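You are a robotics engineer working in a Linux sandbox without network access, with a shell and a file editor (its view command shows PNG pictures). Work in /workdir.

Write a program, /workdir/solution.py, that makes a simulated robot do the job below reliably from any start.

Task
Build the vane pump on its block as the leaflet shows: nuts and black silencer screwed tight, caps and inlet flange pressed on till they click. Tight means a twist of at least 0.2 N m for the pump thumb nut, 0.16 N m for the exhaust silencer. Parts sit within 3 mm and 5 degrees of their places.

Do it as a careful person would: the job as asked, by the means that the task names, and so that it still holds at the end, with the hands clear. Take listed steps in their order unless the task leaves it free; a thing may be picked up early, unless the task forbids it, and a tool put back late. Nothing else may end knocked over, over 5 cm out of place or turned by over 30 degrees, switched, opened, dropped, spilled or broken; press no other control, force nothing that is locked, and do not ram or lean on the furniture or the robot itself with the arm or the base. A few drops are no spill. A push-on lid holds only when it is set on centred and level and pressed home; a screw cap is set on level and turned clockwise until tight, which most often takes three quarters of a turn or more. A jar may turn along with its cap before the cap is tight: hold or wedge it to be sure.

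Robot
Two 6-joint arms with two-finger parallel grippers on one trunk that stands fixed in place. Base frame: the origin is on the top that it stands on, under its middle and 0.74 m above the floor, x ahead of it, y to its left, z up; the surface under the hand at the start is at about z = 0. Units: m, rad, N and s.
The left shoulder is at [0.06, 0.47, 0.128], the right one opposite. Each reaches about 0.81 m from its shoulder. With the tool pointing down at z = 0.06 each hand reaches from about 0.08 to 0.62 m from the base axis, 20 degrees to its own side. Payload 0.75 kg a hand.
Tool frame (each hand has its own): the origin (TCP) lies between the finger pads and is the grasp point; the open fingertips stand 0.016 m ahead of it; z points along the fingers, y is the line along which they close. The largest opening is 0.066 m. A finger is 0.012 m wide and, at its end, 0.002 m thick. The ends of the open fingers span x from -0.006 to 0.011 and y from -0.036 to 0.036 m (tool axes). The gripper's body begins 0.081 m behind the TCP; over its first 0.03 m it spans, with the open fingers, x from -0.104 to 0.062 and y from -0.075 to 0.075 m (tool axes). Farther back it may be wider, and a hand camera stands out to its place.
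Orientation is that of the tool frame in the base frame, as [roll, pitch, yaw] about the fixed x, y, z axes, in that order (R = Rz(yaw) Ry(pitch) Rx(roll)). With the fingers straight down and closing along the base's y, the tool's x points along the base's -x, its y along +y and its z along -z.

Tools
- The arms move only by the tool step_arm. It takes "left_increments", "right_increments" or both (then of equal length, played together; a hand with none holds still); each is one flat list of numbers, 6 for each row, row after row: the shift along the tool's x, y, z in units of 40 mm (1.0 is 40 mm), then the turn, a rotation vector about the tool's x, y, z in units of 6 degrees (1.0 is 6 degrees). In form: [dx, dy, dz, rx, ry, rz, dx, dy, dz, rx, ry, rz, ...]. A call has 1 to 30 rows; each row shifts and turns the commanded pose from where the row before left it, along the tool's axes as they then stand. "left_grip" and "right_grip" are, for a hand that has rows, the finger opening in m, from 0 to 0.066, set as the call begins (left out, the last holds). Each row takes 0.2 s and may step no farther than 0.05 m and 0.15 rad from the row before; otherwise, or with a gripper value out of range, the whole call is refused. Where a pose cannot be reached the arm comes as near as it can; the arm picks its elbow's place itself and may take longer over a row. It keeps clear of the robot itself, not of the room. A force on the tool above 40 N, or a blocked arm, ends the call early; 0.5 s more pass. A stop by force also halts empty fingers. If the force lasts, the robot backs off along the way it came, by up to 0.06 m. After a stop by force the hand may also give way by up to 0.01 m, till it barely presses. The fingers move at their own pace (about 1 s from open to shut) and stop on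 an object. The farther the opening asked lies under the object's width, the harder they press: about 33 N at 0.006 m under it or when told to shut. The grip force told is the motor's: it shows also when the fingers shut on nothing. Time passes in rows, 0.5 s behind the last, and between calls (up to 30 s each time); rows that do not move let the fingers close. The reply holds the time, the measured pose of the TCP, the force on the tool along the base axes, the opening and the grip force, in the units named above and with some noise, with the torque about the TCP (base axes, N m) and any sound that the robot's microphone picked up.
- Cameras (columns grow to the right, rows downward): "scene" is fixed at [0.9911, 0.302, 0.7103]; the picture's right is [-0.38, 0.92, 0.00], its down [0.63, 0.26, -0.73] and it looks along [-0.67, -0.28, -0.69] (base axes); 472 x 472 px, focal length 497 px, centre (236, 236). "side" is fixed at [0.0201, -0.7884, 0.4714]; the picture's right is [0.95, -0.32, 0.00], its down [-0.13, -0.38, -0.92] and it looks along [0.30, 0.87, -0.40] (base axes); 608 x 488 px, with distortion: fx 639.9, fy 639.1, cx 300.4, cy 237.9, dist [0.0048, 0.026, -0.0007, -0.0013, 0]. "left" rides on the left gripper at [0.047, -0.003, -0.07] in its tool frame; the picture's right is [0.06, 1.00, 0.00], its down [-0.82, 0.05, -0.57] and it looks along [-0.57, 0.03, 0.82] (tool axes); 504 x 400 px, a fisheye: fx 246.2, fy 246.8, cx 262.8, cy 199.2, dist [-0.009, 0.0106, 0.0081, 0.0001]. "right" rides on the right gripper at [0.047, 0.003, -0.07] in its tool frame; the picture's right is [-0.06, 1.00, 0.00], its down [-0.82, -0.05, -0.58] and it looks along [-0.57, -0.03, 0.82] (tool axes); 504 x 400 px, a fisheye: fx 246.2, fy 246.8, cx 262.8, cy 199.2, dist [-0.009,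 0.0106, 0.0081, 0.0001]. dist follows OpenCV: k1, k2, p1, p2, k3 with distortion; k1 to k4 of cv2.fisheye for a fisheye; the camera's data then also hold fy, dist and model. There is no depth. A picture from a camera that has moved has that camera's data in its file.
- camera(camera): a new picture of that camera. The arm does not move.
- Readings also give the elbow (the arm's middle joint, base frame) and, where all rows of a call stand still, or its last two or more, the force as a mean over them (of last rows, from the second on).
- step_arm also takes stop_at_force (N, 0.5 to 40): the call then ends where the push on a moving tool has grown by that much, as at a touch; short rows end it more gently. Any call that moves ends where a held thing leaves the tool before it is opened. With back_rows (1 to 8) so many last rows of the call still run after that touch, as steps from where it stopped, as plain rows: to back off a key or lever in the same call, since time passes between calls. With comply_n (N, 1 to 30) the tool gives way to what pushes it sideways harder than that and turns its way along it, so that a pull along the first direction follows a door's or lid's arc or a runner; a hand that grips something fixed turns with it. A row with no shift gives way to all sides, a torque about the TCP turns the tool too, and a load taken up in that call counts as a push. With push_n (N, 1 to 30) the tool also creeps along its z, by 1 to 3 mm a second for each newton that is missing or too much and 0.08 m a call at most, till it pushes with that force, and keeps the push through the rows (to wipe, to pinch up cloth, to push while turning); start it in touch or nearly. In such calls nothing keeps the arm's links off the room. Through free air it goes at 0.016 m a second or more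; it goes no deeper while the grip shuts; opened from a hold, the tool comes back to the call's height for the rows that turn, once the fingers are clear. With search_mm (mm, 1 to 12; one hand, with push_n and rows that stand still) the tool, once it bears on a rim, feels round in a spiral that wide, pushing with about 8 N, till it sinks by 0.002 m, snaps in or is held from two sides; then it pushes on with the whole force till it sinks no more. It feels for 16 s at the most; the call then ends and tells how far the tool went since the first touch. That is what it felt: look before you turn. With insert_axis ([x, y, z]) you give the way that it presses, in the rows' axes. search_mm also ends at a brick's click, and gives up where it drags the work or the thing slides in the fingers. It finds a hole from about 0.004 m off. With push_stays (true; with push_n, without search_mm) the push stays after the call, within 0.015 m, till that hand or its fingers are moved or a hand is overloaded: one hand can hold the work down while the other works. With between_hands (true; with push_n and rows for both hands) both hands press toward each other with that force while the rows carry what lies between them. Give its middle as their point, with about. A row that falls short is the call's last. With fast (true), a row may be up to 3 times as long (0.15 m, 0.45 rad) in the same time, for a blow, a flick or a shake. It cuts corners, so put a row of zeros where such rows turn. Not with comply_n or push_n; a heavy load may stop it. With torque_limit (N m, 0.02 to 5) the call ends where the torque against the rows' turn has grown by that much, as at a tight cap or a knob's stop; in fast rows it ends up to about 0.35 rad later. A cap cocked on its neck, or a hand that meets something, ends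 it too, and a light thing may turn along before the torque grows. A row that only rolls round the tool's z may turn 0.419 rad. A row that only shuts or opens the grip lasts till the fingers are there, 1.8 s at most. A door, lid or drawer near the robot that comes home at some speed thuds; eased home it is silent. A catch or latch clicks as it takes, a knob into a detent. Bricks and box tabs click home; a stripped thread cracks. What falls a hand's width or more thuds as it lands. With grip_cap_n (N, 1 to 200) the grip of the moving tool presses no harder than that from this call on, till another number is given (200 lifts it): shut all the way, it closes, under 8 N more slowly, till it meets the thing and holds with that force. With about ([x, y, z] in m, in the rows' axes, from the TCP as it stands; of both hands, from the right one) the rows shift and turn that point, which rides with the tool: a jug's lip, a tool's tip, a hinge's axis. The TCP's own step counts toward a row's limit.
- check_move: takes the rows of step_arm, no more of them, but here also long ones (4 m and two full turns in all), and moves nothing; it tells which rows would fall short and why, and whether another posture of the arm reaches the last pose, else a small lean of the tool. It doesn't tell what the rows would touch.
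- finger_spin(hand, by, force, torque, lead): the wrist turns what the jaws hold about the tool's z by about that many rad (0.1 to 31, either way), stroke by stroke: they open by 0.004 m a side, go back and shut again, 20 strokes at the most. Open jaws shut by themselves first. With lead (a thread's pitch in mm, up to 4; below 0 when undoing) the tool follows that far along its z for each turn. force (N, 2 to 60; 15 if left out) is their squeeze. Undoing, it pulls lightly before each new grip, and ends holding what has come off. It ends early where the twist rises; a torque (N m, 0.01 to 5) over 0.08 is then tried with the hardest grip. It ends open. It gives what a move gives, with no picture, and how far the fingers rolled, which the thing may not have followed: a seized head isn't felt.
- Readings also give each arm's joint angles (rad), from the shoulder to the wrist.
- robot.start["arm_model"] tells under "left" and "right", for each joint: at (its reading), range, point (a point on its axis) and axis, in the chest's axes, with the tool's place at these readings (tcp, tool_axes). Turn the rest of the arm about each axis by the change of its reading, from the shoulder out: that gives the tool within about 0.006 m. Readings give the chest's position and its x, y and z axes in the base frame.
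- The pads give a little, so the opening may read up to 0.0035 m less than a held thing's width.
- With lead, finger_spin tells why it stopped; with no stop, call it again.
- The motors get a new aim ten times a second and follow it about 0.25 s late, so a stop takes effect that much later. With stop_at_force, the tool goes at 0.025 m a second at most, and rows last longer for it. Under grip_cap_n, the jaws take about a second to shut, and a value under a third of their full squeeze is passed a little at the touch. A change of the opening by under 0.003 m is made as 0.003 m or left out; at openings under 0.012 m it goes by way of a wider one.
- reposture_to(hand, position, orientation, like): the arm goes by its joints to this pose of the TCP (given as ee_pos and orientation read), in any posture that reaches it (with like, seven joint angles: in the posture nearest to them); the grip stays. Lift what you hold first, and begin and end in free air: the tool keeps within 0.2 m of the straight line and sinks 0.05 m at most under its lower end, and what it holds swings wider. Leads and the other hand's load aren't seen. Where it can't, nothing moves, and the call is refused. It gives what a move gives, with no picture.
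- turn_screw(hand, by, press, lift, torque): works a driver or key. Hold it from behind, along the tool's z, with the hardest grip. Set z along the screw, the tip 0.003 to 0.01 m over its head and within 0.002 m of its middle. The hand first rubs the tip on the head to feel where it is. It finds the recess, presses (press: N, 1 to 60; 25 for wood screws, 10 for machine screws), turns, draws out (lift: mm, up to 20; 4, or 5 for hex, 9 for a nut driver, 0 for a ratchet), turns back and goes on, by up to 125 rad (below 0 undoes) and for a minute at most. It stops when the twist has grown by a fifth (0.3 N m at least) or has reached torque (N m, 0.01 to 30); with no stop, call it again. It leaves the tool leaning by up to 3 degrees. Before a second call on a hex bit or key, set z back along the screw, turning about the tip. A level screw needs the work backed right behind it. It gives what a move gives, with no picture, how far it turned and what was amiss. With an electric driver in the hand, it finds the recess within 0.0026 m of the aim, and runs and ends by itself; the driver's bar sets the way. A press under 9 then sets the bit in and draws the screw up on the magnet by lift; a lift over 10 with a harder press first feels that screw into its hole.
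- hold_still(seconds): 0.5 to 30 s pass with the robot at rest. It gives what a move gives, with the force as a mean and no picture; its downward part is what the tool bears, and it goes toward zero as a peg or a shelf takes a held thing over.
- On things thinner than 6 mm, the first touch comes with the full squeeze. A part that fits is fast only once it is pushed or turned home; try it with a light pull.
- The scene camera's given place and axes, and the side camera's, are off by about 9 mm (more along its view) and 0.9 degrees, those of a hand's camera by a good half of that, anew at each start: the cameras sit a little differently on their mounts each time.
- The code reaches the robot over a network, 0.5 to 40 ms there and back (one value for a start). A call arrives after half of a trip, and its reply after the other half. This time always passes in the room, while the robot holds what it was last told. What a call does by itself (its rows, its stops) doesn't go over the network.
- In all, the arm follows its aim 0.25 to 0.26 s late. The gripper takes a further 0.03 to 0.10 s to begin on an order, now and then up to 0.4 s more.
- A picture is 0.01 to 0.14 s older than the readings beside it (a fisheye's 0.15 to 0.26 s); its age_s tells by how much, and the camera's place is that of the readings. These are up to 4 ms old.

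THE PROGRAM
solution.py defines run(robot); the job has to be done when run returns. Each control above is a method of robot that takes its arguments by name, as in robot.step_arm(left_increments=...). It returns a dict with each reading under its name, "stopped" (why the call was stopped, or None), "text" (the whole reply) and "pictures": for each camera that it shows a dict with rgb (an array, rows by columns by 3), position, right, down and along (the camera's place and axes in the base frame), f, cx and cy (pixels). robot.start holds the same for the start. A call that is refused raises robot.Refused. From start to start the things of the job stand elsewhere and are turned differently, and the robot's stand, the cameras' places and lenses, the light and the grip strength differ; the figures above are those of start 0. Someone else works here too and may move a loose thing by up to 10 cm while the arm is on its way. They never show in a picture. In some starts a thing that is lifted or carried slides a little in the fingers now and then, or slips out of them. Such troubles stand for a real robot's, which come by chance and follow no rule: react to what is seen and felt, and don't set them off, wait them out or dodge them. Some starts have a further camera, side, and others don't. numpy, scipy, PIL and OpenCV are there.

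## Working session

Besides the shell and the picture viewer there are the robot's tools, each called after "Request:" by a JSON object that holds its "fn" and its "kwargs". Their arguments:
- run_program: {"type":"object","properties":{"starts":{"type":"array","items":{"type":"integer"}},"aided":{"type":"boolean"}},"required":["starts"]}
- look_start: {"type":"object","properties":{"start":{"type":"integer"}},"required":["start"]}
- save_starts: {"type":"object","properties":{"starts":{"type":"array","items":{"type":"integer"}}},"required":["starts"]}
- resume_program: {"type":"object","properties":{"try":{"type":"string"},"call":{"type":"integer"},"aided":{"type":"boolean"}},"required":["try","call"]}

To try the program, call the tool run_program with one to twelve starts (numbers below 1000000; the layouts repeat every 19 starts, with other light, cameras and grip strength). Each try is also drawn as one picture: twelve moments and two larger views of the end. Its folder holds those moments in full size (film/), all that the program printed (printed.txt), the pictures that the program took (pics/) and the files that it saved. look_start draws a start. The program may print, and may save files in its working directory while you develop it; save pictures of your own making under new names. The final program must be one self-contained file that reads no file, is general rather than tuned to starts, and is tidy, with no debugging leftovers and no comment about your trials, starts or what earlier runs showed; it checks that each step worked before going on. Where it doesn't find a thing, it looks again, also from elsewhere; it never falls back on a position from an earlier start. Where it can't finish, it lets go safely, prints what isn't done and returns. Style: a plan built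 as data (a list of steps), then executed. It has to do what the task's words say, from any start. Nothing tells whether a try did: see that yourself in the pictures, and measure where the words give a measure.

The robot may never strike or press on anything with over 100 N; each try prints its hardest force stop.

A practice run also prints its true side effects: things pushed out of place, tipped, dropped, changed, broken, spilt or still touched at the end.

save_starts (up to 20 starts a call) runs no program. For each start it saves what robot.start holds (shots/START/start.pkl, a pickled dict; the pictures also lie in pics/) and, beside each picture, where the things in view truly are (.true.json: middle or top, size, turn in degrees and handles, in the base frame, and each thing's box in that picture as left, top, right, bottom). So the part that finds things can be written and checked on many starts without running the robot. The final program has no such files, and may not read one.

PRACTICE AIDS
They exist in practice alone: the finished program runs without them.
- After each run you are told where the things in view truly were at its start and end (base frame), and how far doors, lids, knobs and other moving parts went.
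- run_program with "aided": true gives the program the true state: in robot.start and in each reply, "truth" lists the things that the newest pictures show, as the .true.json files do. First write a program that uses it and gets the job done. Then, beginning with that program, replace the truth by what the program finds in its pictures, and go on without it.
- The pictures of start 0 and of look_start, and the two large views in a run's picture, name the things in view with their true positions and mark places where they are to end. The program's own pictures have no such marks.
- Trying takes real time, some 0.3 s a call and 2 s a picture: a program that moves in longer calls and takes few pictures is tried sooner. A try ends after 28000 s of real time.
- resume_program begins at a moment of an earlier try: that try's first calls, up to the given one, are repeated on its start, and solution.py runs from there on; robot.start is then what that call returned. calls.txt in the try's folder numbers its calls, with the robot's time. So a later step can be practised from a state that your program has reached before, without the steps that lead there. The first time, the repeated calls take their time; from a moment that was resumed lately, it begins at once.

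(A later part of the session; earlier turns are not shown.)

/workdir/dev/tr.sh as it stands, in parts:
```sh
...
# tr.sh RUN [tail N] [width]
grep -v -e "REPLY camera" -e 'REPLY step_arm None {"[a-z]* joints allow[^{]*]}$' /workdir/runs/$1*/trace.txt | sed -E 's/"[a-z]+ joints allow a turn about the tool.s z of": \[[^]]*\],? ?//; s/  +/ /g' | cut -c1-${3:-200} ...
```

```bash
cd /workdir; for s in 403 404; do echo ==== $s; grep -E "=====|aside|drawn|rotor|pinch|inspect|TROUBLE|Trouble|INSERTED" runs/065_start$s/trace.txt | sed -E 's/  +/ /g' | cut -c1-210 | awk '/===== .*(rotor|vane)/{p=1} p' | head -120; done
```

```text
==== 403
[64] ===== 0 stack the tall rotor 165.4
[64] route tall rotor ['left 4/4 (0.0,0.2) [0.34 0.11]']
[69] refit tall rotor 0.69 1.0 [-1.09 -0.7 0.39 0. -0.03 0.34] 1
[71] refit tall rotor 0.69 1.0 [-0.21 0.61 0.37 -0.03 -0.08 -0.13] 2
[100] INSERTED [ 0.07 0.08 0.22 0.39 0.21 -0.45]
[105] inspect tall rotor 0.67 0.71 27 [-0.05 -0.23 0.76 0.01 0. -0.16] [17.7 16.1 13.5 6.1 4.2 2.6 1.6 2.3 1.6 1.5 1.6 1.7 1.7 1.5 2.3 2.2 2.7 2.7] True 11
[105] ===== 1 stack the tall stator 252.6
[139] INSERTED [ 0.06 0.2 -0.23 -0.07 -0.3 0.07]
[144] inspect tall stator 0.84 0.75 51 [ 0.24 0.31 -0.12 0.17 0.04 0.02] [43.5 43.1 42. 39.9 7.3 4.7 4.1 2.9 3.5 3.2 3.1 2.8 2.4 2.1 3.6 1.9 2.7 2.2] True 22
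[144] rotor 0.91 0.63 [29.06 5.73 35.23 0. -0. -0.16] [('tall ro', 90.0, 0)] 23
[144] ===== 2 slot the brown vane 313.1
[171] INSERTED [ 0.25 -0.87 -0.99 -0.03 0. 0.01]
[171] aside -1.18 [('tall ro', 89.0, 0), ('brown v', -90.0, 1)]
[172] drawn 0.59 -0.68 [('tall ro', 89.0, 0), ('brown v', -90.0, 1)]
[176] pinch 0.0 [('tall ro', 89.0, 0), ('brown v', -91.0, 0)]
[180] inspect brown vane 0.94 0.38 3 [ 0.01 0.28 0.08 -0.01 0. 0.1 ] [2.6] True 34
[182] inspect brown vane 0.71 1.0 6 [-0.32 0.15 0.21 -0.01 -0.02 0.45] [4.] True 36
[182] rotor 0.92 0.48 [29.11 5.62 34.62 0.01 0. -1.23] [('tall ro', 89.0, 0), ('brown v', -91.0, 0)] 37
[182] ===== 3 slot the brown vane 370.0
[210] INSERTED [ 0.65 -0.85 -2.48 0.02 -0.07 0.05]
[210] aside 0.79 [('tall ro', 88.0, 0), ('brown v', 89.0, 1), ('brown v', -91.0, 0)]
[211] rotor 0.96 0.43 [29.28 6.04 34.77 -0.01 0.01 -1.46] [('tall ro', 88.0, 0), ('brown v', 89.0, 1), ('brown v', -91.0, 0)] 48
[212] drawn 1.44 -0.17 [('tall ro', 89.0, 0), ('brown v', 87.0, 1), ('brown v', -91.0, 0)]
[213] rotor 0.88 0.43 [29.36 5.75 34.76 0.01 0.01 -1.09] [('tall ro', 89.0, 0), ('brown v', 87.0, 1), ('brown v', -91.0, 0)] 50
[214] drawn 2.19 1.16 [('tall ro', 88.0, 0), ('brown v', 86.0, 1), ('brown v', -91.0, 0)]
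[215] rotor 0.93 0.43 [29.41 6.08 34.92 -0. 0.01 -2.07] [('tall ro', 88.0, 0), ('brown v', 86.0, 1), ('brown v', -91.0, 0)] 52
[216] drawn 2.68 2.32 [('tall ro', 86.0, 0), ('brown v', 86.0, 2), ('brown v', -91.0, 0)]
[217] rotor 0.95 0.43 [29.25 6.47 34.93 -0.02 0. -3.7 ] [('tall ro', 86.0, 0), ('brown v', 86.0, 2), ('brown v', -91.0, 0)] 54
[218] drawn 0.34 -0.24 [('tall ro', 90.0, 0), ('brown v', 94.0, 1), ('brown v', -91.0, 0)]
[219] rotor 0.95 0.43 [29.58 5.76 34.77 0.02 0.02 -0.31] [('tall ro', 90.0, 0), ('brown v', 94.0, 1), ('brown v', -91.0, 0)] 56
[220] drawn -0.76 -0.7 [('tall ro', 91.0, 0), ('brown v', 94.0, 1), ('brown v', -91.0, 0)]
[221] rotor 0.94 0.43 [29.52 5.69 34.75 0.02 0.01 1.02] [('tall ro', 91.0, 0), ('brown v', 94.0, 1), ('brown v', -91.0, 0)] 58
[222] drawn -1.53 -1.79 [('tall ro', 95.0, 0), ('brown v', 95.0, 2), ('brown v', -89.0, 0)]
[223] rotor 0.93 0.43 [29.33 5.66 34.74 0.03 -0. 4.25] [('tall ro', 95.0, 0), ('brown v', 95.0, 2), ('brown v', -89.0, 0)] 60
[224] drawn -0.7 -1.2 [('tall ro', 95.0, 0), ('brown v', 90.0, 1), ('brown v', -89.0, 0)]
[225] rotor 0.96 0.43 [29.29 5.64 34.8 0.03 -0.01 4.34] [('tall ro', 95.0, 0), ('brown v', 90.0, 1), ('brown v', -89.0, 0)] 62
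[226] drawn 0.41 -0.67 [('tall ro', 94.0, 0), ('brown v', 90.0, 1), ('brown v', -89.0, 0)]
[227] rotor 0.95 0.43 [29.33 5.77 34.77 0.03 -0. 3.63] [('tall ro', 94.0, 0), ('brown v', 90.0, 1), ('brown v', -89.0, 0)] 64
[228] drawn 1.34 0.45 [('tall ro', 92.0, 0), ('brown v', 91.0, 1), ('brown v', -89.0, 0)]
[229] rotor 0.96 0.43 [29.1 6.34 34.96 0.01 -0.02 1.74] [('tall ro', 92.0, 0), ('brown v', 91.0, 1), ('brown v', -89.0, 0)] 66
[230] drawn 1.79 0.54 [('tall ro', 92.0, 0), ('brown v', 90.0, 1), ('brown v', -89.0, 0)]
[231] rotor 0.97 0.43 [29.1 6.42 34.96 0.01 -0.02 1.51] [('tall ro', 92.0, 0), ('brown v', 90.0, 1), ('brown v', -89.0, 0)] 68
[232] drawn 2.18 0.55 [('tall ro', 91.0, 0), ('brown v', 91.0, 1), ('brown v', -89.0, 0)]
[233] rotor 0.98 0.43 [29.09 6.5 34.87 0. -0.02 1.25] [('tall ro', 91.0, 0), ('brown v', 91.0, 2), ('brown v', -89.0, 0)] 70
[237] pinch 0.0 [('tall ro', 91.0, 0), ('brown v', 91.0, 0), ('brown v', -89.0, 0)]
[241] inspect brown vane 0.82 0.32 2 [-0.8 0.53 0.86 -0.03 -0.04 -0.22] [2.] True 72
[245] inspect brown vane 0.67 1.0 5 [-0.76 0.48 0.05 -0.03 -0.04 -0.46] [3.6] True 74
[245] rotor 0.9 0.57 [29.06 6.51 35.51 0. -0.02 1.25] [('tall ro', 91.0, 0), ('brown v', 91.0, 0), ('brown v', -89.0, 0)] 75
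[245] ===== 4 stack the dividing plate 464.6
[279] INSERTED [-0.4 0.62 0.01 -0.03 -0.21 0.05]
[284] inspect dividing plate 0.83 0.79 43 [-0.34 0.68 0.55 0.32 0. 0.07] [35.5 36.9 36.4 35.9 3.8 2.9 2.7 1.3 1.2 1.5 1. 1.7] True 86
[284] ===== 5 stack the short rotor 529.6
[284] route short rotor ['left 0/0 (0.1,0.3) [0.34 0.11]']
[289] refit short rotor 0.79 1.0 [ 0.57 -0.74 2. 0.02 0.04 -0.32] 87
[291] refit short rotor 0.79 1.0 [-0.39 0.21 -0.51 -0.01 -0.03 0.07] 88
[312] INSERTED [ 0.43 0.23 0.2 0.28 -0.1 -0.07]
[317] inspect short rotor 0.85 0.71 32 [ 0.26 0.16 0.08 -0.03 -0.08 0.06] [27.2 26.8 22.4 7.7 6.2 3.8 2. 2. 2.6 1.9] False 97
[317] ===== 6 stack the short stator 582.8
[348] INSERTED [ 0.06 0.47 34.78 0.99 -0.22 0.14]
[359] INSERTED [-0.37 0.64 0.07 0.43 0.04 0.03]
[364] inspect short stator 0.82 0.81 54 [-0.57 0.04 0.01 0.27 -0.04 0.01] [44. 43.7 43. 41.9 10. 5.2 3.7 2.8 2.3 2. ] True 112
[364] rotor 0.96 0.71 [29.47 6.13 74.94 0. 0. -0.22] [('tall ro', 91.0, 0), ('short r', -90.0, 0), ('brown v', 91.0, 0), ('brown v', -89.0, 0)] 113
[364] ===== 7 slot the black vane 658.4
[394] INSERTED [ 0.82 -0.58 -1.35 -0.11 0.18 0.11]
[394] aside -0.52 [('tall ro', 91.0, 0), ('short r', -91.0, 0), ('brown v', 91.0, 0), ('brown v', -89.0, 0), ('black v', -90.0, 0)]
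[395] drawn 0.26 -0.48 [('tall ro', 91.0, 0), ('short r', -91.0, 0), ('brown v', 91.0, 0), ('brown v', -89.0, 0), ('black v', -90.0, 0)]
[399] pinch 0.0 [('tall ro', 91.0, 0), ('short r', -91.0, 0), ('brown v', 91.0, 0), ('brown v', -89.0, 0), ('black v', -92.0, 0)]
[403] inspect black vane 0.53 0.71 3 [ 0.44 0.05 0.73 -0. 0.01 0.88] [1.7] True 124
[403] rotor 0.93 0.63 [29.02 6.03 75.29 0.01 -0.02 -0.65] [('tall ro', 91.0, 0), ('short r', -91.0, 0), ('brown v', 91.0, 0), ('brown v', -89.0, 0), ('black v', -92.0, 0)] 125
[403] ===== 8 slot the black vane 723.3
[429] INSERTED [ 0.14 -1.38 7.9 -0.16 0.13 0.24]
[449] INSERTED [ 0.13 -0.76 -0.57 0.05 0.3 0.21]
[449] aside 0.96 [('tall ro', 91.0, 0), ('short r', -91.0, 0), ('brown v', 91.0, 0), ('brown v', -89.0, 0), ('black v', -92.0, 0), ('black v', 89.0, 3)]
[450] rotor 0.98 0.46 [29.16 6.31 74.87 0. -0.02 -1.07] [('tall ro', 91.0, 0), ('short r', -91.0, 0), ('brown v', 91.0, 0), ('brown v', -89.0, 0), ('black v', -92.0, 0), ('black v', 89.0, 3)] 143
[451] drawn 1.71 1.2 [('tall ro', 91.0, 0), ('short r', -92.0, 0), ('brown v', 91.0, 0), ('brown v', -89.0, 0), ('black v', -92.0, 0), ('black v', 86.0, 4)]
[452] rotor 0.97 0.46 [29.2 6.34 75.04 0. -0.02 -1.12] [('tall ro', 91.0, 0), ('short r', -92.0, 0), ('brown v', 91.0, 0), ('brown v', -89.0, 0), ('black v', -92.0, 0), ('black v', 86.0, 4)] 145
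[453] drawn 2.46 1.84 [('tall ro', 91.0, 0), ('short r', -92.0, 0), ('brown v', 91.0, 0), ('brown v', -89.0, 0), ('black v', -92.0, 0), ('black v', 86.0, 4)]
[454] rotor 0.98 0.46 [29.13 6.66 75.1 -0. -0.02 -1.93] [('tall ro', 91.0, 0), ('short r', -92.0, 0), ('brown v', 91.0, 0), ('brown v', -89.0, 0), ('black v', -92.0, 0), ('black v', 86.0, 4)] 147
[455] drawn 2.99 1.79 [('tall ro', 91.0, 0), ('short r', -92.0, 0), ('brown v', 91.0, 0), ('brown v', -89.0, 0), ('black v', -92.0, 0), ('black v', 86.0, 4)]
[456] rotor 0.99 0.46 [29.1 6.68 75.08 -0. -0.01 -2. ] [('tall ro', 91.0, 0), ('short r', -92.0, 0), ('brown v', 91.0, 0), ('brown v', -89.0, 0), ('black v', -92.0, 0), ('black v', 86.0, 4)] 149
[457] drawn 3.0 1.78 [('tall ro', 91.0, 0), ('short r', -92.0, 0), ('brown v', 91.0, 0), ('brown v', -89.0, 0), ('black v', -92.0, 0), ('black v', 86.0, 4)]
[458] rotor 0.99 0.46 [29.11 6.67 74.99 -0. -0.01 -2.06] [('tall ro', 91.0, 0), ('short r', -92.0, 0), ('brown v', 91.0, 0), ('brown v', -89.0, 0), ('black v', -92.0, 0), ('black v', 86.0, 4)] 151
[459] drawn 0.21 -0.56 [('tall ro', 91.0, 0), ('short r', -89.0, 0), ('brown v', 91.0, 0), ('brown v', -89.0, 0), ('black v', -92.0, 0), ('black v', 94.0, 4)]
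[460] rotor 0.95 0.46 [29.25 5.79 74.84 0.02 -0.01 1.17] [('tall ro', 91.0, 0), ('short r', -89.0, 0), ('brown v', 91.0, 0), ('brown v', -89.0, 0), ('black v', -92.0, 0), ('black v', 94.0, 4)] 153
[461] drawn -0.52 -0.23 [('tall ro', 91.0, 0), ('short r', -89.0, 0), ('brown v', 91.0, 0), ('brown v', -89.0, 0), ('black v', -92.0, 0), ('black v', 94.0, 4)]
[462] rotor 0.96 0.46 [29.21 5.76 74.74 0.03 -0.01 1.45] [('tall ro', 91.0, 0), ('short r', -89.0, 0), ('brown v', 91.0, 0), ('brown v', -89.0, 0), ('black v', -92.0, 0), ('black v', 94.0, 4)] 155
[463] drawn -1.18 -1.61 [('tall ro', 91.0, 0), ('short r', -86.0, 0), ('brown v', 91.0, 0), ('brown v', -89.0, 0), ('black v', -91.0, 0), ('black v', 94.0, 4)]
[464] rotor 0.97 0.46 [29.03 5.73 74.78 0.04 -0.01 4.19] [('tall ro', 91.0, 0), ('short r', -86.0, 0), ('brown v', 91.0, 0), ('brown v', -89.0, 0), ('black v', -91.0, 0), ('black v', 94.0, 4)] 157
[465] drawn -0.53 -1.09 [('tall ro', 91.0, 0), ('short r', -86.0, 0), ('brown v', 91.0, 0), ('brown v', -89.0, 0), ('black v', -91.0, 0), ('black v', 90.0, 4)]
[466] rotor 0.97 0.46 [28.98 5.67 74.61 0.05 -0.01 4.08] [('tall ro', 91.0, 0), ('short r', -86.0, 0), ('brown v', 91.0, 0), ('brown v', -89.0, 0), ('black v', -91.0, 0), ('black v', 90.0, 4)] 159
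[467] drawn 0.52 -0.79 [('tall ro', 91.0, 0), ('short r', -86.0, 0), ('brown v', 91.0, 0), ('brown v', -89.0, 0), ('black v', -91.0, 0), ('black v', 90.0, 4)]
[468] rotor 0.95 0.46 [28.97 5.85 74.7 0.04 -0.01 3.4 ] [('tall ro', 91.0, 0), ('short r', -86.0, 0), ('brown v', 91.0, 0), ('brown v', -89.0, 0), ('black v', -91.0, 0), ('black v', 90.0, 4)] 161
[469] drawn 1.4 -0.1 [('tall ro', 91.0, 0), ('short r', -87.0, 0), ('brown v', 91.0, 0), ('brown v', -89.0, 0), ('black v', -91.0, 0), ('black v', 90.0, 3)]
[470] rotor 0.97 0.46 [28.89 6.02 74.9 0.04 -0.02 3.36] [('tall ro', 91.0, 0), ('short r', -87.0, 0), ('brown v', 91.0, 0), ('brown v', -89.0, 0), ('black v', -91.0, 0), ('black v', 90.0, 3)] 163
[471] drawn 2.27 0.02 [('tall ro', 91.0, 0), ('short r', -87.0, 0), ('brown v', 91.0, 0), ('brown v', -89.0, 0), ('black v', -91.0, 0), ('black v', 90.0, 3)]
[472] rotor 0.97 0.46 [28.82 6.25 74.9 0.04 -0.02 2.73] [('tall ro', 91.0, 0), ('short r', -87.0, 0), ('brown v', 91.0, 0), ('brown v', -89.0, 0), ('black v', -91.0, 0), ('black v', 90.0, 3)] 165
[473] drawn 2.97 1.22 [('tall ro', 91.0, 0), ('short r', -89.0, 0), ('brown v', 91.0, 0), ('brown v', -89.0, 0), ('black v', -91.0, 0), ('black v', 89.0, 3)]
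[474] rotor 0.97 0.46 [28.74 6.56 74.92 0.02 -0.03 1.3 ] [('tall ro', 91.0, 0), ('short r', -89.0, 0), ('brown v', 91.0, 0), ('brown v', -89.0, 0), ('black v', -91.0, 0), ('black v', 89.0, 3)] 167
[475] drawn 3.0 1.67 [('tall ro', 91.0, 0), ('short r', -91.0, 0), ('brown v', 91.0, 0), ('brown v', -89.0, 0), ('black v', -91.0, 0), ('black v', 89.0, 4)]
[476] rotor 0.97 0.46 [28.87 6.63 74.85 0.02 -0.02 -0.26] [('tall ro', 91.0, 0), ('short r', -91.0, 0), ('brown v', 91.0, 0), ('brown v', -89.0, 0), ('black v', -91.0, 0), ('black v', 89.0, 4)] 169
[480] pinch 0.0 [('tall ro', 91.0, 0), ('short r', -93.0, 0), ('brown v', 91.0, 0), ('brown v', -89.0, 0), ('black v', -92.0, 0), ('black v', 85.0, 0)]
[484] inspect black vane 0.63 0.59 3 [-0.14 0.43 0.21 -0.02 -0. 0.12] [2.] True 171
[484] rotor 0.95 0.61 [28.86 6.67 75.4 0.02 -0.01 -2.97] [('tall ro', 91.0, 0), ('short r', -93.0, 0), ('brown v', 91.0, 0), ('brown v', -89.0, 0), ('black v', -92.0, 0), ('black v', 85.0, 0)] 172
[484] ===== 9 stack the end plate 829.6
[514] INSERTED [-0.54 0.99 0.19 0.17 0.11 -0.02]
[519] inspect end plate 0.93 0.46 33 [-0.35 0.28 -0.25 0.11 0.03 0.21] [30.9 30.5 29.5 4.7 1.7 1.2] True 183
[519] ===== 10 screw the pump thumb nut 898.2
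[542] INSERTED [ 0.26 0.28 -0.51 -0.06 0. 0.17]
[550] inspect pump thumb nut 0.74 0.98 18 [ 0.1 0.59 7.46 -0.07 0.04 0. ] [ 9.2 12.6 12.9] True 196
[553] inspect pump thumb nut 0.76 0.96 18 [ 0.82 0.14 3.67 -0.01 -0.04 0. ] [13.8 15.5 14. ] True 198
[555] inspect pump thumb nut 0.79 0.99 20 [ 0.58 -0.73 3.82 -0.03 -0. 0. ] [15.5 16.4 14.1] True 200
[692] inspect pump thumb nut 0.7 0.99 16 [ 0.07 0.28 0.04 -0.04 0.01 -0. ] [11.6 10.7 2.9] False 216
[692] ===== 11 screw the pump thumb nut 1205.5
[716] INSERTED [ 0.57 0.62 -0.86 -0.06 -0.04 0.22]
[724] inspect pump thumb nut 0.75 0.98 18 [-0.11 0.87 7.4 -0.06 0.02 -0. ] [ 9.1 12.8 13.4] True 229
[727] inspect pump thumb nut 0.77 0.96 19 [ 0.71 0.55 3.18 -0.01 -0.03 0. ] [14.3 16.6 15.5] True 231
[729] inspect pump thumb nut 0.73 0.99 18 [ 0.43 -0.3 3.65 -0.03 -0.02 0. ] [13.4 15. 14.8] False 233
[855] inspect pump thumb nut 0.65 0.97 14 [-0.23 0.54 0.49 -0.06 -0.03 -0. ] [9.3 9.5 6. ] False 247
[855] ===== 12 screw the exhaust silencer 1498.9
[903] INSERTED [ 0.22 -0.25 -0.39 -0.15 0.16 -0.14]
==== 404
[70] ===== 0 stack the tall rotor 188.7
[70] route tall rotor ['left 4/4 (0.1,0.2) [0.29 0.01]']
[76] refit tall rotor 0.83 0.98 [-0.4 -0.08 -0.57 -0.01 0.01 0.65] 1
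[78] refit tall rotor 0.74 0.99 [-0.04 -0.21 -0.01 0.01 0. -0.05] 2
[106] INSERTED [-0.11 0.69 1.02 -0.23 0.11 0.32]
[111] inspect tall rotor 0.75 0.72 29 [ 0.17 -0.37 0.12 0.05 -0.05 3.21] [21.8 21. 17. 4.1 3.5 2.1 2.2 1.7 1.6 2.4 2.6 2.2 2.3 3.1 2.9 3.2 2. 1.7] True 11
[111] ===== 1 stack the tall stator 289.1
[150] INSERTED [-0.01 -0.76 -0.24 0.1 -0.1 -0.02]
[155] inspect tall stator 0.81 0.74 49 [-0.08 -0.45 0.26 -0.11 -0.03 0.05] [39.8 39.6 38.9 17.2 13.4 7. 7. 3.3 3.5 1.6 1.8 3. 2.4 1.3 1.6 1.6 1.9 1.2] True 22
[155] rotor 0.92 0.64 [29.36 5.43 35.29 0.01 -0. 3.15] [('tall ro', 93.0, 0)] 23
[155] ===== 2 slot the brown vane 372.6
[187] INSERTED [-0.09 -0.27 -3.99 -0.07 -0.12 -0.35]
[187] aside -0.03 [('tall ro', 93.0, 0), ('brown v', -87.0, 0)]
[188] drawn 0.02 -0.43 [('tall ro', 93.0, 0), ('brown v', -90.0, 0)]
[192] pinch 0.0 [('tall ro', 93.0, 0), ('brown v', -87.0, 0)]
[196] inspect brown vane 0.0 0.0 0 [-0.48 0. -0.55 -0. -0.02 0. ] [0.] True 34
[198] inspect brown vane 0.64 1.0 5 [-0.9 0.2 0.09 -0.01 -0.05 0.56] [3.3] True 36
[198] rotor 0.93 0.44 [29.06 5.5 35.1 0.01 -0.02 2.04] [('tall ro', 93.0, 0), ('brown v', -87.0, 0)] 37
[198] ===== 3 slot the brown vane 439.2
[229] INSERTED [ 0.74 -0.97 -4.98 -0.44 -0.16 -0.23]
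[229] aside -0.08 [('tall ro', 92.0, 0), ('brown v', 92.0, 0), ('brown v', -87.0, 0)]
[230] rotor 0.86 0.46 [29.11 5.62 34.81 0.01 -0.01 2.38] [('tall ro', 92.0, 0), ('brown v', 92.0, 0), ('brown v', -87.0, 0)] 48
[231] drawn -0.49 -0.76 [('tall ro', 93.0, 0), ('brown v', 94.0, 1), ('brown v', -88.0, 0)]
[232] rotor 0.86 0.45 [29.18 5.54 34.79 0.02 -0.02 2.9 ] [('tall ro', 93.0, 0), ('brown v', 94.0, 1), ('brown v', -88.0, 0)] 50
[233] drawn 1.02 -0.01 [('tall ro', 92.0, 0), ('brown v', 86.0, 1), ('brown v', -88.0, 0)]
[234] rotor 0.95 0.46 [29.31 5.74 35. 0.02 -0.01 1.78] [('tall ro', 92.0, 0), ('brown v', 86.0, 1), ('brown v', -88.0, 0)] 52
[235] drawn 2.51 1.97 [('tall ro', 88.0, 0), ('brown v', 86.0, 1), ('brown v', -88.0, 0)]
[236] rotor 0.87 0.45 [29.2 6.39 34.97 -0.01 -0.01 -1.03] [('tall ro', 88.0, 0), ('brown v', 86.0, 1), ('brown v', -88.0, 0)] 54
[237] drawn 3.0 2.4 [('tall ro', 86.0, 0), ('brown v', 86.0, 1), ('brown v', -89.0, 0)]
[238] rotor 0.86 0.43 [29.02 6.43 35.16 -0.02 -0.02 -3.47] [('tall ro', 86.0, 0), ('brown v', 86.0, 1), ('brown v', -89.0, 0)] 56
[239] drawn 1.51 1.21 [('tall ro', 87.0, 0), ('brown v', 90.0, 1), ('brown v', -89.0, 0)]
[240] rotor 0.88 0.43 [29.09 6.22 35.07 -0.01 -0.02 -2.84] [('tall ro', 87.0, 0), ('brown v', 90.0, 1), ('brown v', -89.0, 0)] 58
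[241] drawn 0.78 0.84 [('tall ro', 88.0, 0), ('brown v', 90.0, 1), ('brown v', -89.0, 0)]
[242] rotor 0.88 0.43 [28.97 5.95 34.99 0.01 -0.03 -1.84] [('tall ro', 88.0, 0), ('brown v', 90.0, 1), ('brown v', -89.0, 0)] 60
[243] drawn 0.3 0.78 [('tall ro', 88.0, 0), ('brown v', 90.0, 1), ('brown v', -89.0, 0)]
[244] rotor 0.81 0.45 [29.07 5.85 34.92 0.01 -0.02 -1.53] [('tall ro', 88.0, 0), ('brown v', 90.0, 1), ('brown v', -89.0, 0)] 62
[245] drawn -0.09 0.66 [('tall ro', 89.0, 0), ('brown v', 90.0, 1), ('brown v', -89.0, 0)]
[246] rotor 0.88 0.45 [29.07 5.8 34.95 0.02 -0.03 -1.25] [('tall ro', 89.0, 0), ('brown v', 90.0, 1), ('brown v', -89.0, 0)] 64
[250] pinch 0.0 [('tall ro', 88.0, 0), ('brown v', 89.0, 0), ('brown v', -89.0, 0)]
[254] inspect brown vane 0.87 0.29 3 [ 0.24 -0.2 -0.24 0.01 0.01 0.09] [2.3] True 66
[258] inspect brown vane 0.74 1.0 6 [ 0.34 -0.25 -0.16 0.01 0.02 0.25] [4.4] True 68
[258] rotor 0.95 0.57 [28.73 5.95 35.56 0.02 -0.05 -1.94] [('tall ro', 88.0, 0), ('brown v', 89.0, 0), ('brown v', -89.0, 0)] 69
[258] ===== 4 stack the dividing plate 534.1
[293] INSERTED [-0.51 0.43 0.11 -0.09 -0.03 0.1 ]
[298] inspect dividing plate 0.78 0.76 39 [-0.39 0.23 0.47 0.34 0.03 -0.06] [30.6 31.6 30.3 29.1 5.2 4. 1.7 1.3 1.1 1.1 1. 1.1] True 80
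[298] ===== 5 stack the short rotor 594.7
[298] route short rotor ['left 0/0 (0.1,0.3) [0.29 0.01]']
[302] refit short rotor 0.78 1.0 [-0.66 -0.55 0.99 -0.01 0. -0.17] 81
[304] refit short rotor 0.77 1.0 [ 0.87 0.3 -0.11 -0.03 -0.04 0.17] 82
[330] INSERTED [ 0.38 -0.38 0.52 -0.17 -0.21 0.04]
[335] inspect short rotor 0.83 0.69 30 [ 0.21 -0.37 0.51 -0.02 -0.13 -0.65] [25.3 24.2 19. 6.9 4.9 2.7 2.6 1.9 2.3 2.2] False 91
[335] ===== 6 stack the short stator 655.1
[367] INSERTED [ 0.27 0.22 -0.07 0.17 -0.15 -0.03]
[372] inspect short stator 0.86 0.8 56 [ 0.23 -0.02 0.17 0.28 0.02 -0.09] [48.3 48. 47.4 46.5 3.3 4.8 2.8 2. 1.2 2. ] True 102
[372] rotor 0.96 0.64 [29.43 5.37 74.84 0.01 0. -0.15] [('tall ro', 88.0, 0), ('short r', -90.0, 0), ('brown v', 89.0, 0), ('brown v', -89.0, 0)] 103
[372] ===== 7 slot the black vane 724.3
[395] INSERTED [ 0.87 -0.46 7.78 -0.22 -0.24 0.09]
[417] INSERTED [ 0.3 -0.62 -1.77 -0.43 -0.23 -0.01]
[417] aside -1.29 [('tall ro', 88.0, 0), ('short r', -91.0, 0), ('brown v', 89.0, 0), ('brown v', -89.0, 0), ('black v', -90.0, 0)]
[418] drawn 0.64 0.14 [('tall ro', 88.0, 0), ('short r', -90.0, 0), ('brown v', 89.0, 0), ('brown v', -89.0, 0), ('black v', -90.0, 0)]
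[422] pinch 0.0 [('tall ro', 88.0, 0), ('short r', -90.0, 0), ('brown v', 89.0, 0), ('brown v', -89.0, 0), ('black v', -90.0, 0)]
[426] inspect black vane 0.48 0.62 2 [ 0.71 0.42 1.09 -0.01 0.02 0.02] [1.2] True 121
[426] rotor 0.93 0.62 [28.82 5.77 74.66 0. -0.03 0.09] [('tall ro', 88.0, 0), ('short r', -90.0, 0), ('brown v', 89.0, 0), ('brown v', -89.0, 0), ('black v', -90.0, 0)] 122
[426] ===== 8 slot the black vane 804.2
[445] TROUBLE the black vane isn't between the fingers
[448] inspect black vane 0.75 0.71 5 [-0.53 0.06 0.87 -0. -0.01 0.36] [3.4] False 129
[452] inspect black vane 0.54 1.0 4 [ 0.03 0.03 0.6 -0. 0. -0.16] [2.3] False 131
[456] inspect black vane 0.65 1.0 5 [ 0.59 -0.02 0.21 0. 0.02 -0.12] [3.4] False 133
[544] INSERTED [-0.06 -0.51 -2.24 0.05 0. -0.12]
[544] aside -0.76 [('tall ro', 88.0, 0), ('short r', -89.0, 0), ('brown v', 89.0, 0), ('brown v', -89.0, 0), ('black v', -90.0, 0), ('black v', -90.0, 178)]
[545] rotor 0.95 0.46 [28.84 5.61 74.31 0.02 -0.04 0.5 ] [('tall ro', 88.0, 0), ('short r', -89.0, 0), ('brown v', 89.0, 0), ('brown v', -89.0, 0), ('black v', -90.0, 0), ('black v', -90.0, 178)] 157
[546] drawn -1.67 -1.18 [('tall ro', 88.0, 0), ('short r', -88.0, 0), ('brown v', 89.0, 0), ('brown v', -89.0, 0), ('black v', -90.0, 0), ('black v', -86.0, 178)]
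[547] rotor 0.95 0.46 [29.26 5.65 74.5 0.02 -0.02 1.01] [('tall ro', 88.0, 0), ('short r', -88.0, 0), ('brown v', 89.0, 0), ('brown v', -89.0, 0), ('black v', -90.0, 0), ('black v', -86.0, 178)] 159
[548] drawn -2.45 -1.74 [('tall ro', 88.0, 0), ('short r', -87.0, 0), ('brown v', 89.0, 0), ('brown v', -89.0, 0), ('black v', -90.0, 0), ('black v', -86.0, 178)]
[549] rotor 0.94 0.46 [29.33 5.6 74.47 0.03 -0.03 2.17] [('tall ro', 88.0, 0), ('short r', -87.0, 0), ('brown v', 89.0, 0), ('brown v', -89.0, 0), ('black v', -90.0, 0), ('black v', -86.0, 178)] 161
[550] drawn -2.93 -2.36 [('tall ro', 88.0, 0), ('short r', -85.0, 0), ('brown v', 89.0, 0), ('brown v', -89.0, 0), ('black v', -88.0, 0), ('black v', -86.0, 178)]
[551] rotor 0.95 0.46 [29.66 5.63 74.49 0.03 -0.02 4.8 ] [('tall ro', 88.0, 0), ('short r', -85.0, 0), ('brown v', 89.0, 0), ('brown v', -89.0, 0), ('black v', -88.0, 0), ('black v', -86.0, 178)] 163
[552] drawn -0.06 -0.23 [('tall ro', 88.0, 0), ('short r', -88.0, 0), ('brown v', 89.0, 0), ('brown v', -89.0, 0), ('black v', -88.0, 0), ('black v', -94.0, 178)]
[553] rotor 0.93 0.46 [29.77 6.1 74.59 0.04 -0.02 1.24] [('tall ro', 88.0, 0), ('short r', -88.0, 0), ('brown v', 89.0, 0), ('brown v', -89.0, 0), ('black v', -88.0, 0), ('black v', -94.0, 178)] 165
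[554] drawn 1.3 0.55 [('tall ro', 88.0, 0), ('short r', -90.0, 0), ('brown v', 89.0, 0), ('brown v', -89.0, 0), ('black v', -88.0, 0), ('black v', -94.0, 178)]
[555] rotor 0.95 0.46 [29.65 6.46 74.61 0.04 -0.03 0.23] [('tall ro', 88.0, 0), ('short r', -90.0, 0), ('brown v', 89.0, 0), ('brown v', -89.0, 0), ('black v', -88.0, 0), ('black v', -94.0, 178)] 167
[556] drawn 2.41 1.3 [('tall ro', 88.0, 0), ('short r', -94.0, 0), ('brown v', 89.0, 0), ('brown v', -89.0, 0), ('black v', -90.0, 0), ('black v', -94.0, 178)]
[557] rotor 0.93 0.46 [29.65 6.65 74.55 0.04 -0.03 -4.34] [('tall ro', 88.0, 0), ('short r', -94.0, 0), ('brown v', 89.0, 0), ('brown v', -89.0, 0), ('black v', -90.0, 0), ('black v', -94.0, 178)] 169
[558] drawn 0.16 0.59 [('tall ro', 88.0, 0), ('short r', -93.0, 0), ('brown v', 89.0, 0), ('brown v', -89.0, 0), ('black v', -90.0, 0), ('black v', -90.0, 178)]
[559] rotor 0.93 0.46 [29.79 6.35 74.41 0.06 -0.03 -3.76] [('tall ro', 88.0, 0), ('short r', -93.0, 0), ('brown v', 89.0, 0), ('brown v', -89.0, 0), ('black v', -90.0, 0), ('black v', -90.0, 178)] 171
[560] drawn -0.82 -0.75 [('tall ro', 88.0, 0), ('short r', -91.0, 0), ('brown v', 89.0, 0), ('brown v', -89.0, 0), ('black v', -91.0, 0), ('black v', -90.0, 178)]
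[561] rotor 0.93 0.46 [29.69 5.78 74.48 0.08 -0.04 -1.98] [('tall ro', 88.0, 0), ('short r', -91.0, 0), ('brown v', 89.0, 0), ('brown v', -89.0, 0), ('black v', -91.0, 0), ('black v', -90.0, 178)] 173
[562] drawn -1.34 -1.22 [('tall ro', 88.0, 0), ('short r', -89.0, 0), ('brown v', 89.0, 0), ('brown v', -89.0, 0), ('black v', -91.0, 0), ('black v', -90.0, 178)]
[563] rotor 0.97 0.46 [29.98 5.81 74.37 0.08 -0.03 0.81] [('tall ro', 88.0, 0), ('short r', -89.0, 0), ('brown v', 89.0, 0), ('brown v', -89.0, 0), ('black v', -91.0, 0), ('black v', -90.0, 178)] 175
[567] pinch 0.0 [('tall ro', 88.0, 0), ('short r', -89.0, 0), ('brown v', 89.0, 0), ('brown v', -89.0, 0), ('black v', -91.0, 0), ('black v', -84.0, 180)]
[571] inspect black vane 0.61 0.62 3 [-0.42 -0.09 0.79 0. -0.01 -0.08] [1.9] True 177
[571] rotor 0.97 0.61 [29.84 5.91 74.72 0.08 -0.04 1.51] [('tall ro', 88.0, 0), ('short r', -89.0, 0), ('brown v', 89.0, 0), ('brown v', -89.0, 0), ('black v', -91.0, 0), ('black v', -84.0, 180)] 178
[571] ===== 9 stack the end plate 1150.8
[600] INSERTED [-0.36 -0.27 0.25 0.1 0.08 -0.01]
[605] inspect end plate 0.95 0.86 53 [-0.53 -0.43 0.51 0.1 0.01 -0.04] [50. 49.7 49. 12.4 7.9 7.4] True 189
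[605] ===== 10 screw the pump thumb nut 1205.4
[631] INSERTED [-0.01 -0.15 -0.93 -0.49 -0.18 0.05]
[639] inspect pump thumb nut 0.74 0.97 18 [-0.12 -0.37 4.94 -0.1 0.02 0. ] [13.2 16.1 16.6] True 202
[641] inspect pump thumb nut 0.75 0.99 19 [ 0.33 -1.01 3.69 -0.05 0.01 0. ] [14. 15.5 13.4] True 204
[643] inspect pump thumb nut 0.59 0.95 16 [ 0.04 -0.02 5.15 -0.01 -0.1 -0. ] [ 9.3 10.5 13.6] False 206
[803] inspect pump thumb nut 0.82 0.98 19 [-0.14 -0.03 0.96 0.02 -0.04 0. ] [15.9 13.9 11.1] False 222
[803] ===== 11 screw the pump thumb nut 1580.5
[847] INSERTED [-0.24 -0.22 -0.39 -0.49 0.12 -0.21]
[855] inspect pump thumb nut 0.79 0.98 19 [ 0.14 0.06 5.44 0.02 -0.07 0. ] [14.9 16.5 16.4] True 239
[857] inspect pump thumb nut 0.76 0.97 18 [ 0.28 0.58 4.48 0.03 -0.02 -0. ] [13.9 16.7 17.2] True 241
[859] inspect pump thumb nut 0.66 0.95 18 [ 0.16 0.23 5.1 0.02 -0.05 -0. ] [11.5 12.9 14.4] True 243
[1006] inspect pump thumb nut 0.73 0.98 17 [ 0.06 0.58 0.71 -0.07 -0.04 -0. ] [12.5 13.4 11.1] True 259
[1006] ===== 12 screw the exhaust silencer 1975.1
[1051] INSERTED [ 0.25 0.13 0.21 -0.07 0.04 -0.1 ]
[1059] inspect exhaust silencer 0.79 0.99 33 [ 0. 0.12 4.57 -0.04 -0.03 0. ] [25.7 26.8] True 276
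[1061] inspect exhaust silencer 0.73 0.99 32 [ 0.16 0.18 4.49 -0.02 0.02 -0. ] [23.1 24.2] True 278
[1063] inspect exhaust silencer 0.82 0.98 36 [-0.06 0.34 4.37 0.07 -0.04 -0. ] [29.4 30.9] True 280
[1149] inspect exhaust silencer 0.76 1.0 32 [-0.32 0.11 0.1 0.01 0.11 -0. ] [24.2 20.9] True 290
[1149] ===== 13 press the shaft cap 2255.0
[1178] INSERTED [ 0.03 0.26 -4.2 0.06 -0.04 -0.05]
[1189] inspect shaft cap 0.8 0.96 14 [-0.09 -0.86 0.42 0.03 0.01 -0. ] [11.6 11.1 8.2] True 301
[1189] ===== 14 press the ballast cap 2326.9
[1213] INSERTED [-0.21 0.35 -3.42 -0.17 -0.05 -0.05]
[1225] inspect ballast cap 0.84 0.99 13 [ 0.06 -0.51 1.01 0.01 0.03 -0. ] [11.3 11.9 8.1 3.3] True 312
[1225] ===== 15 press the inlet flange 2383.8
```

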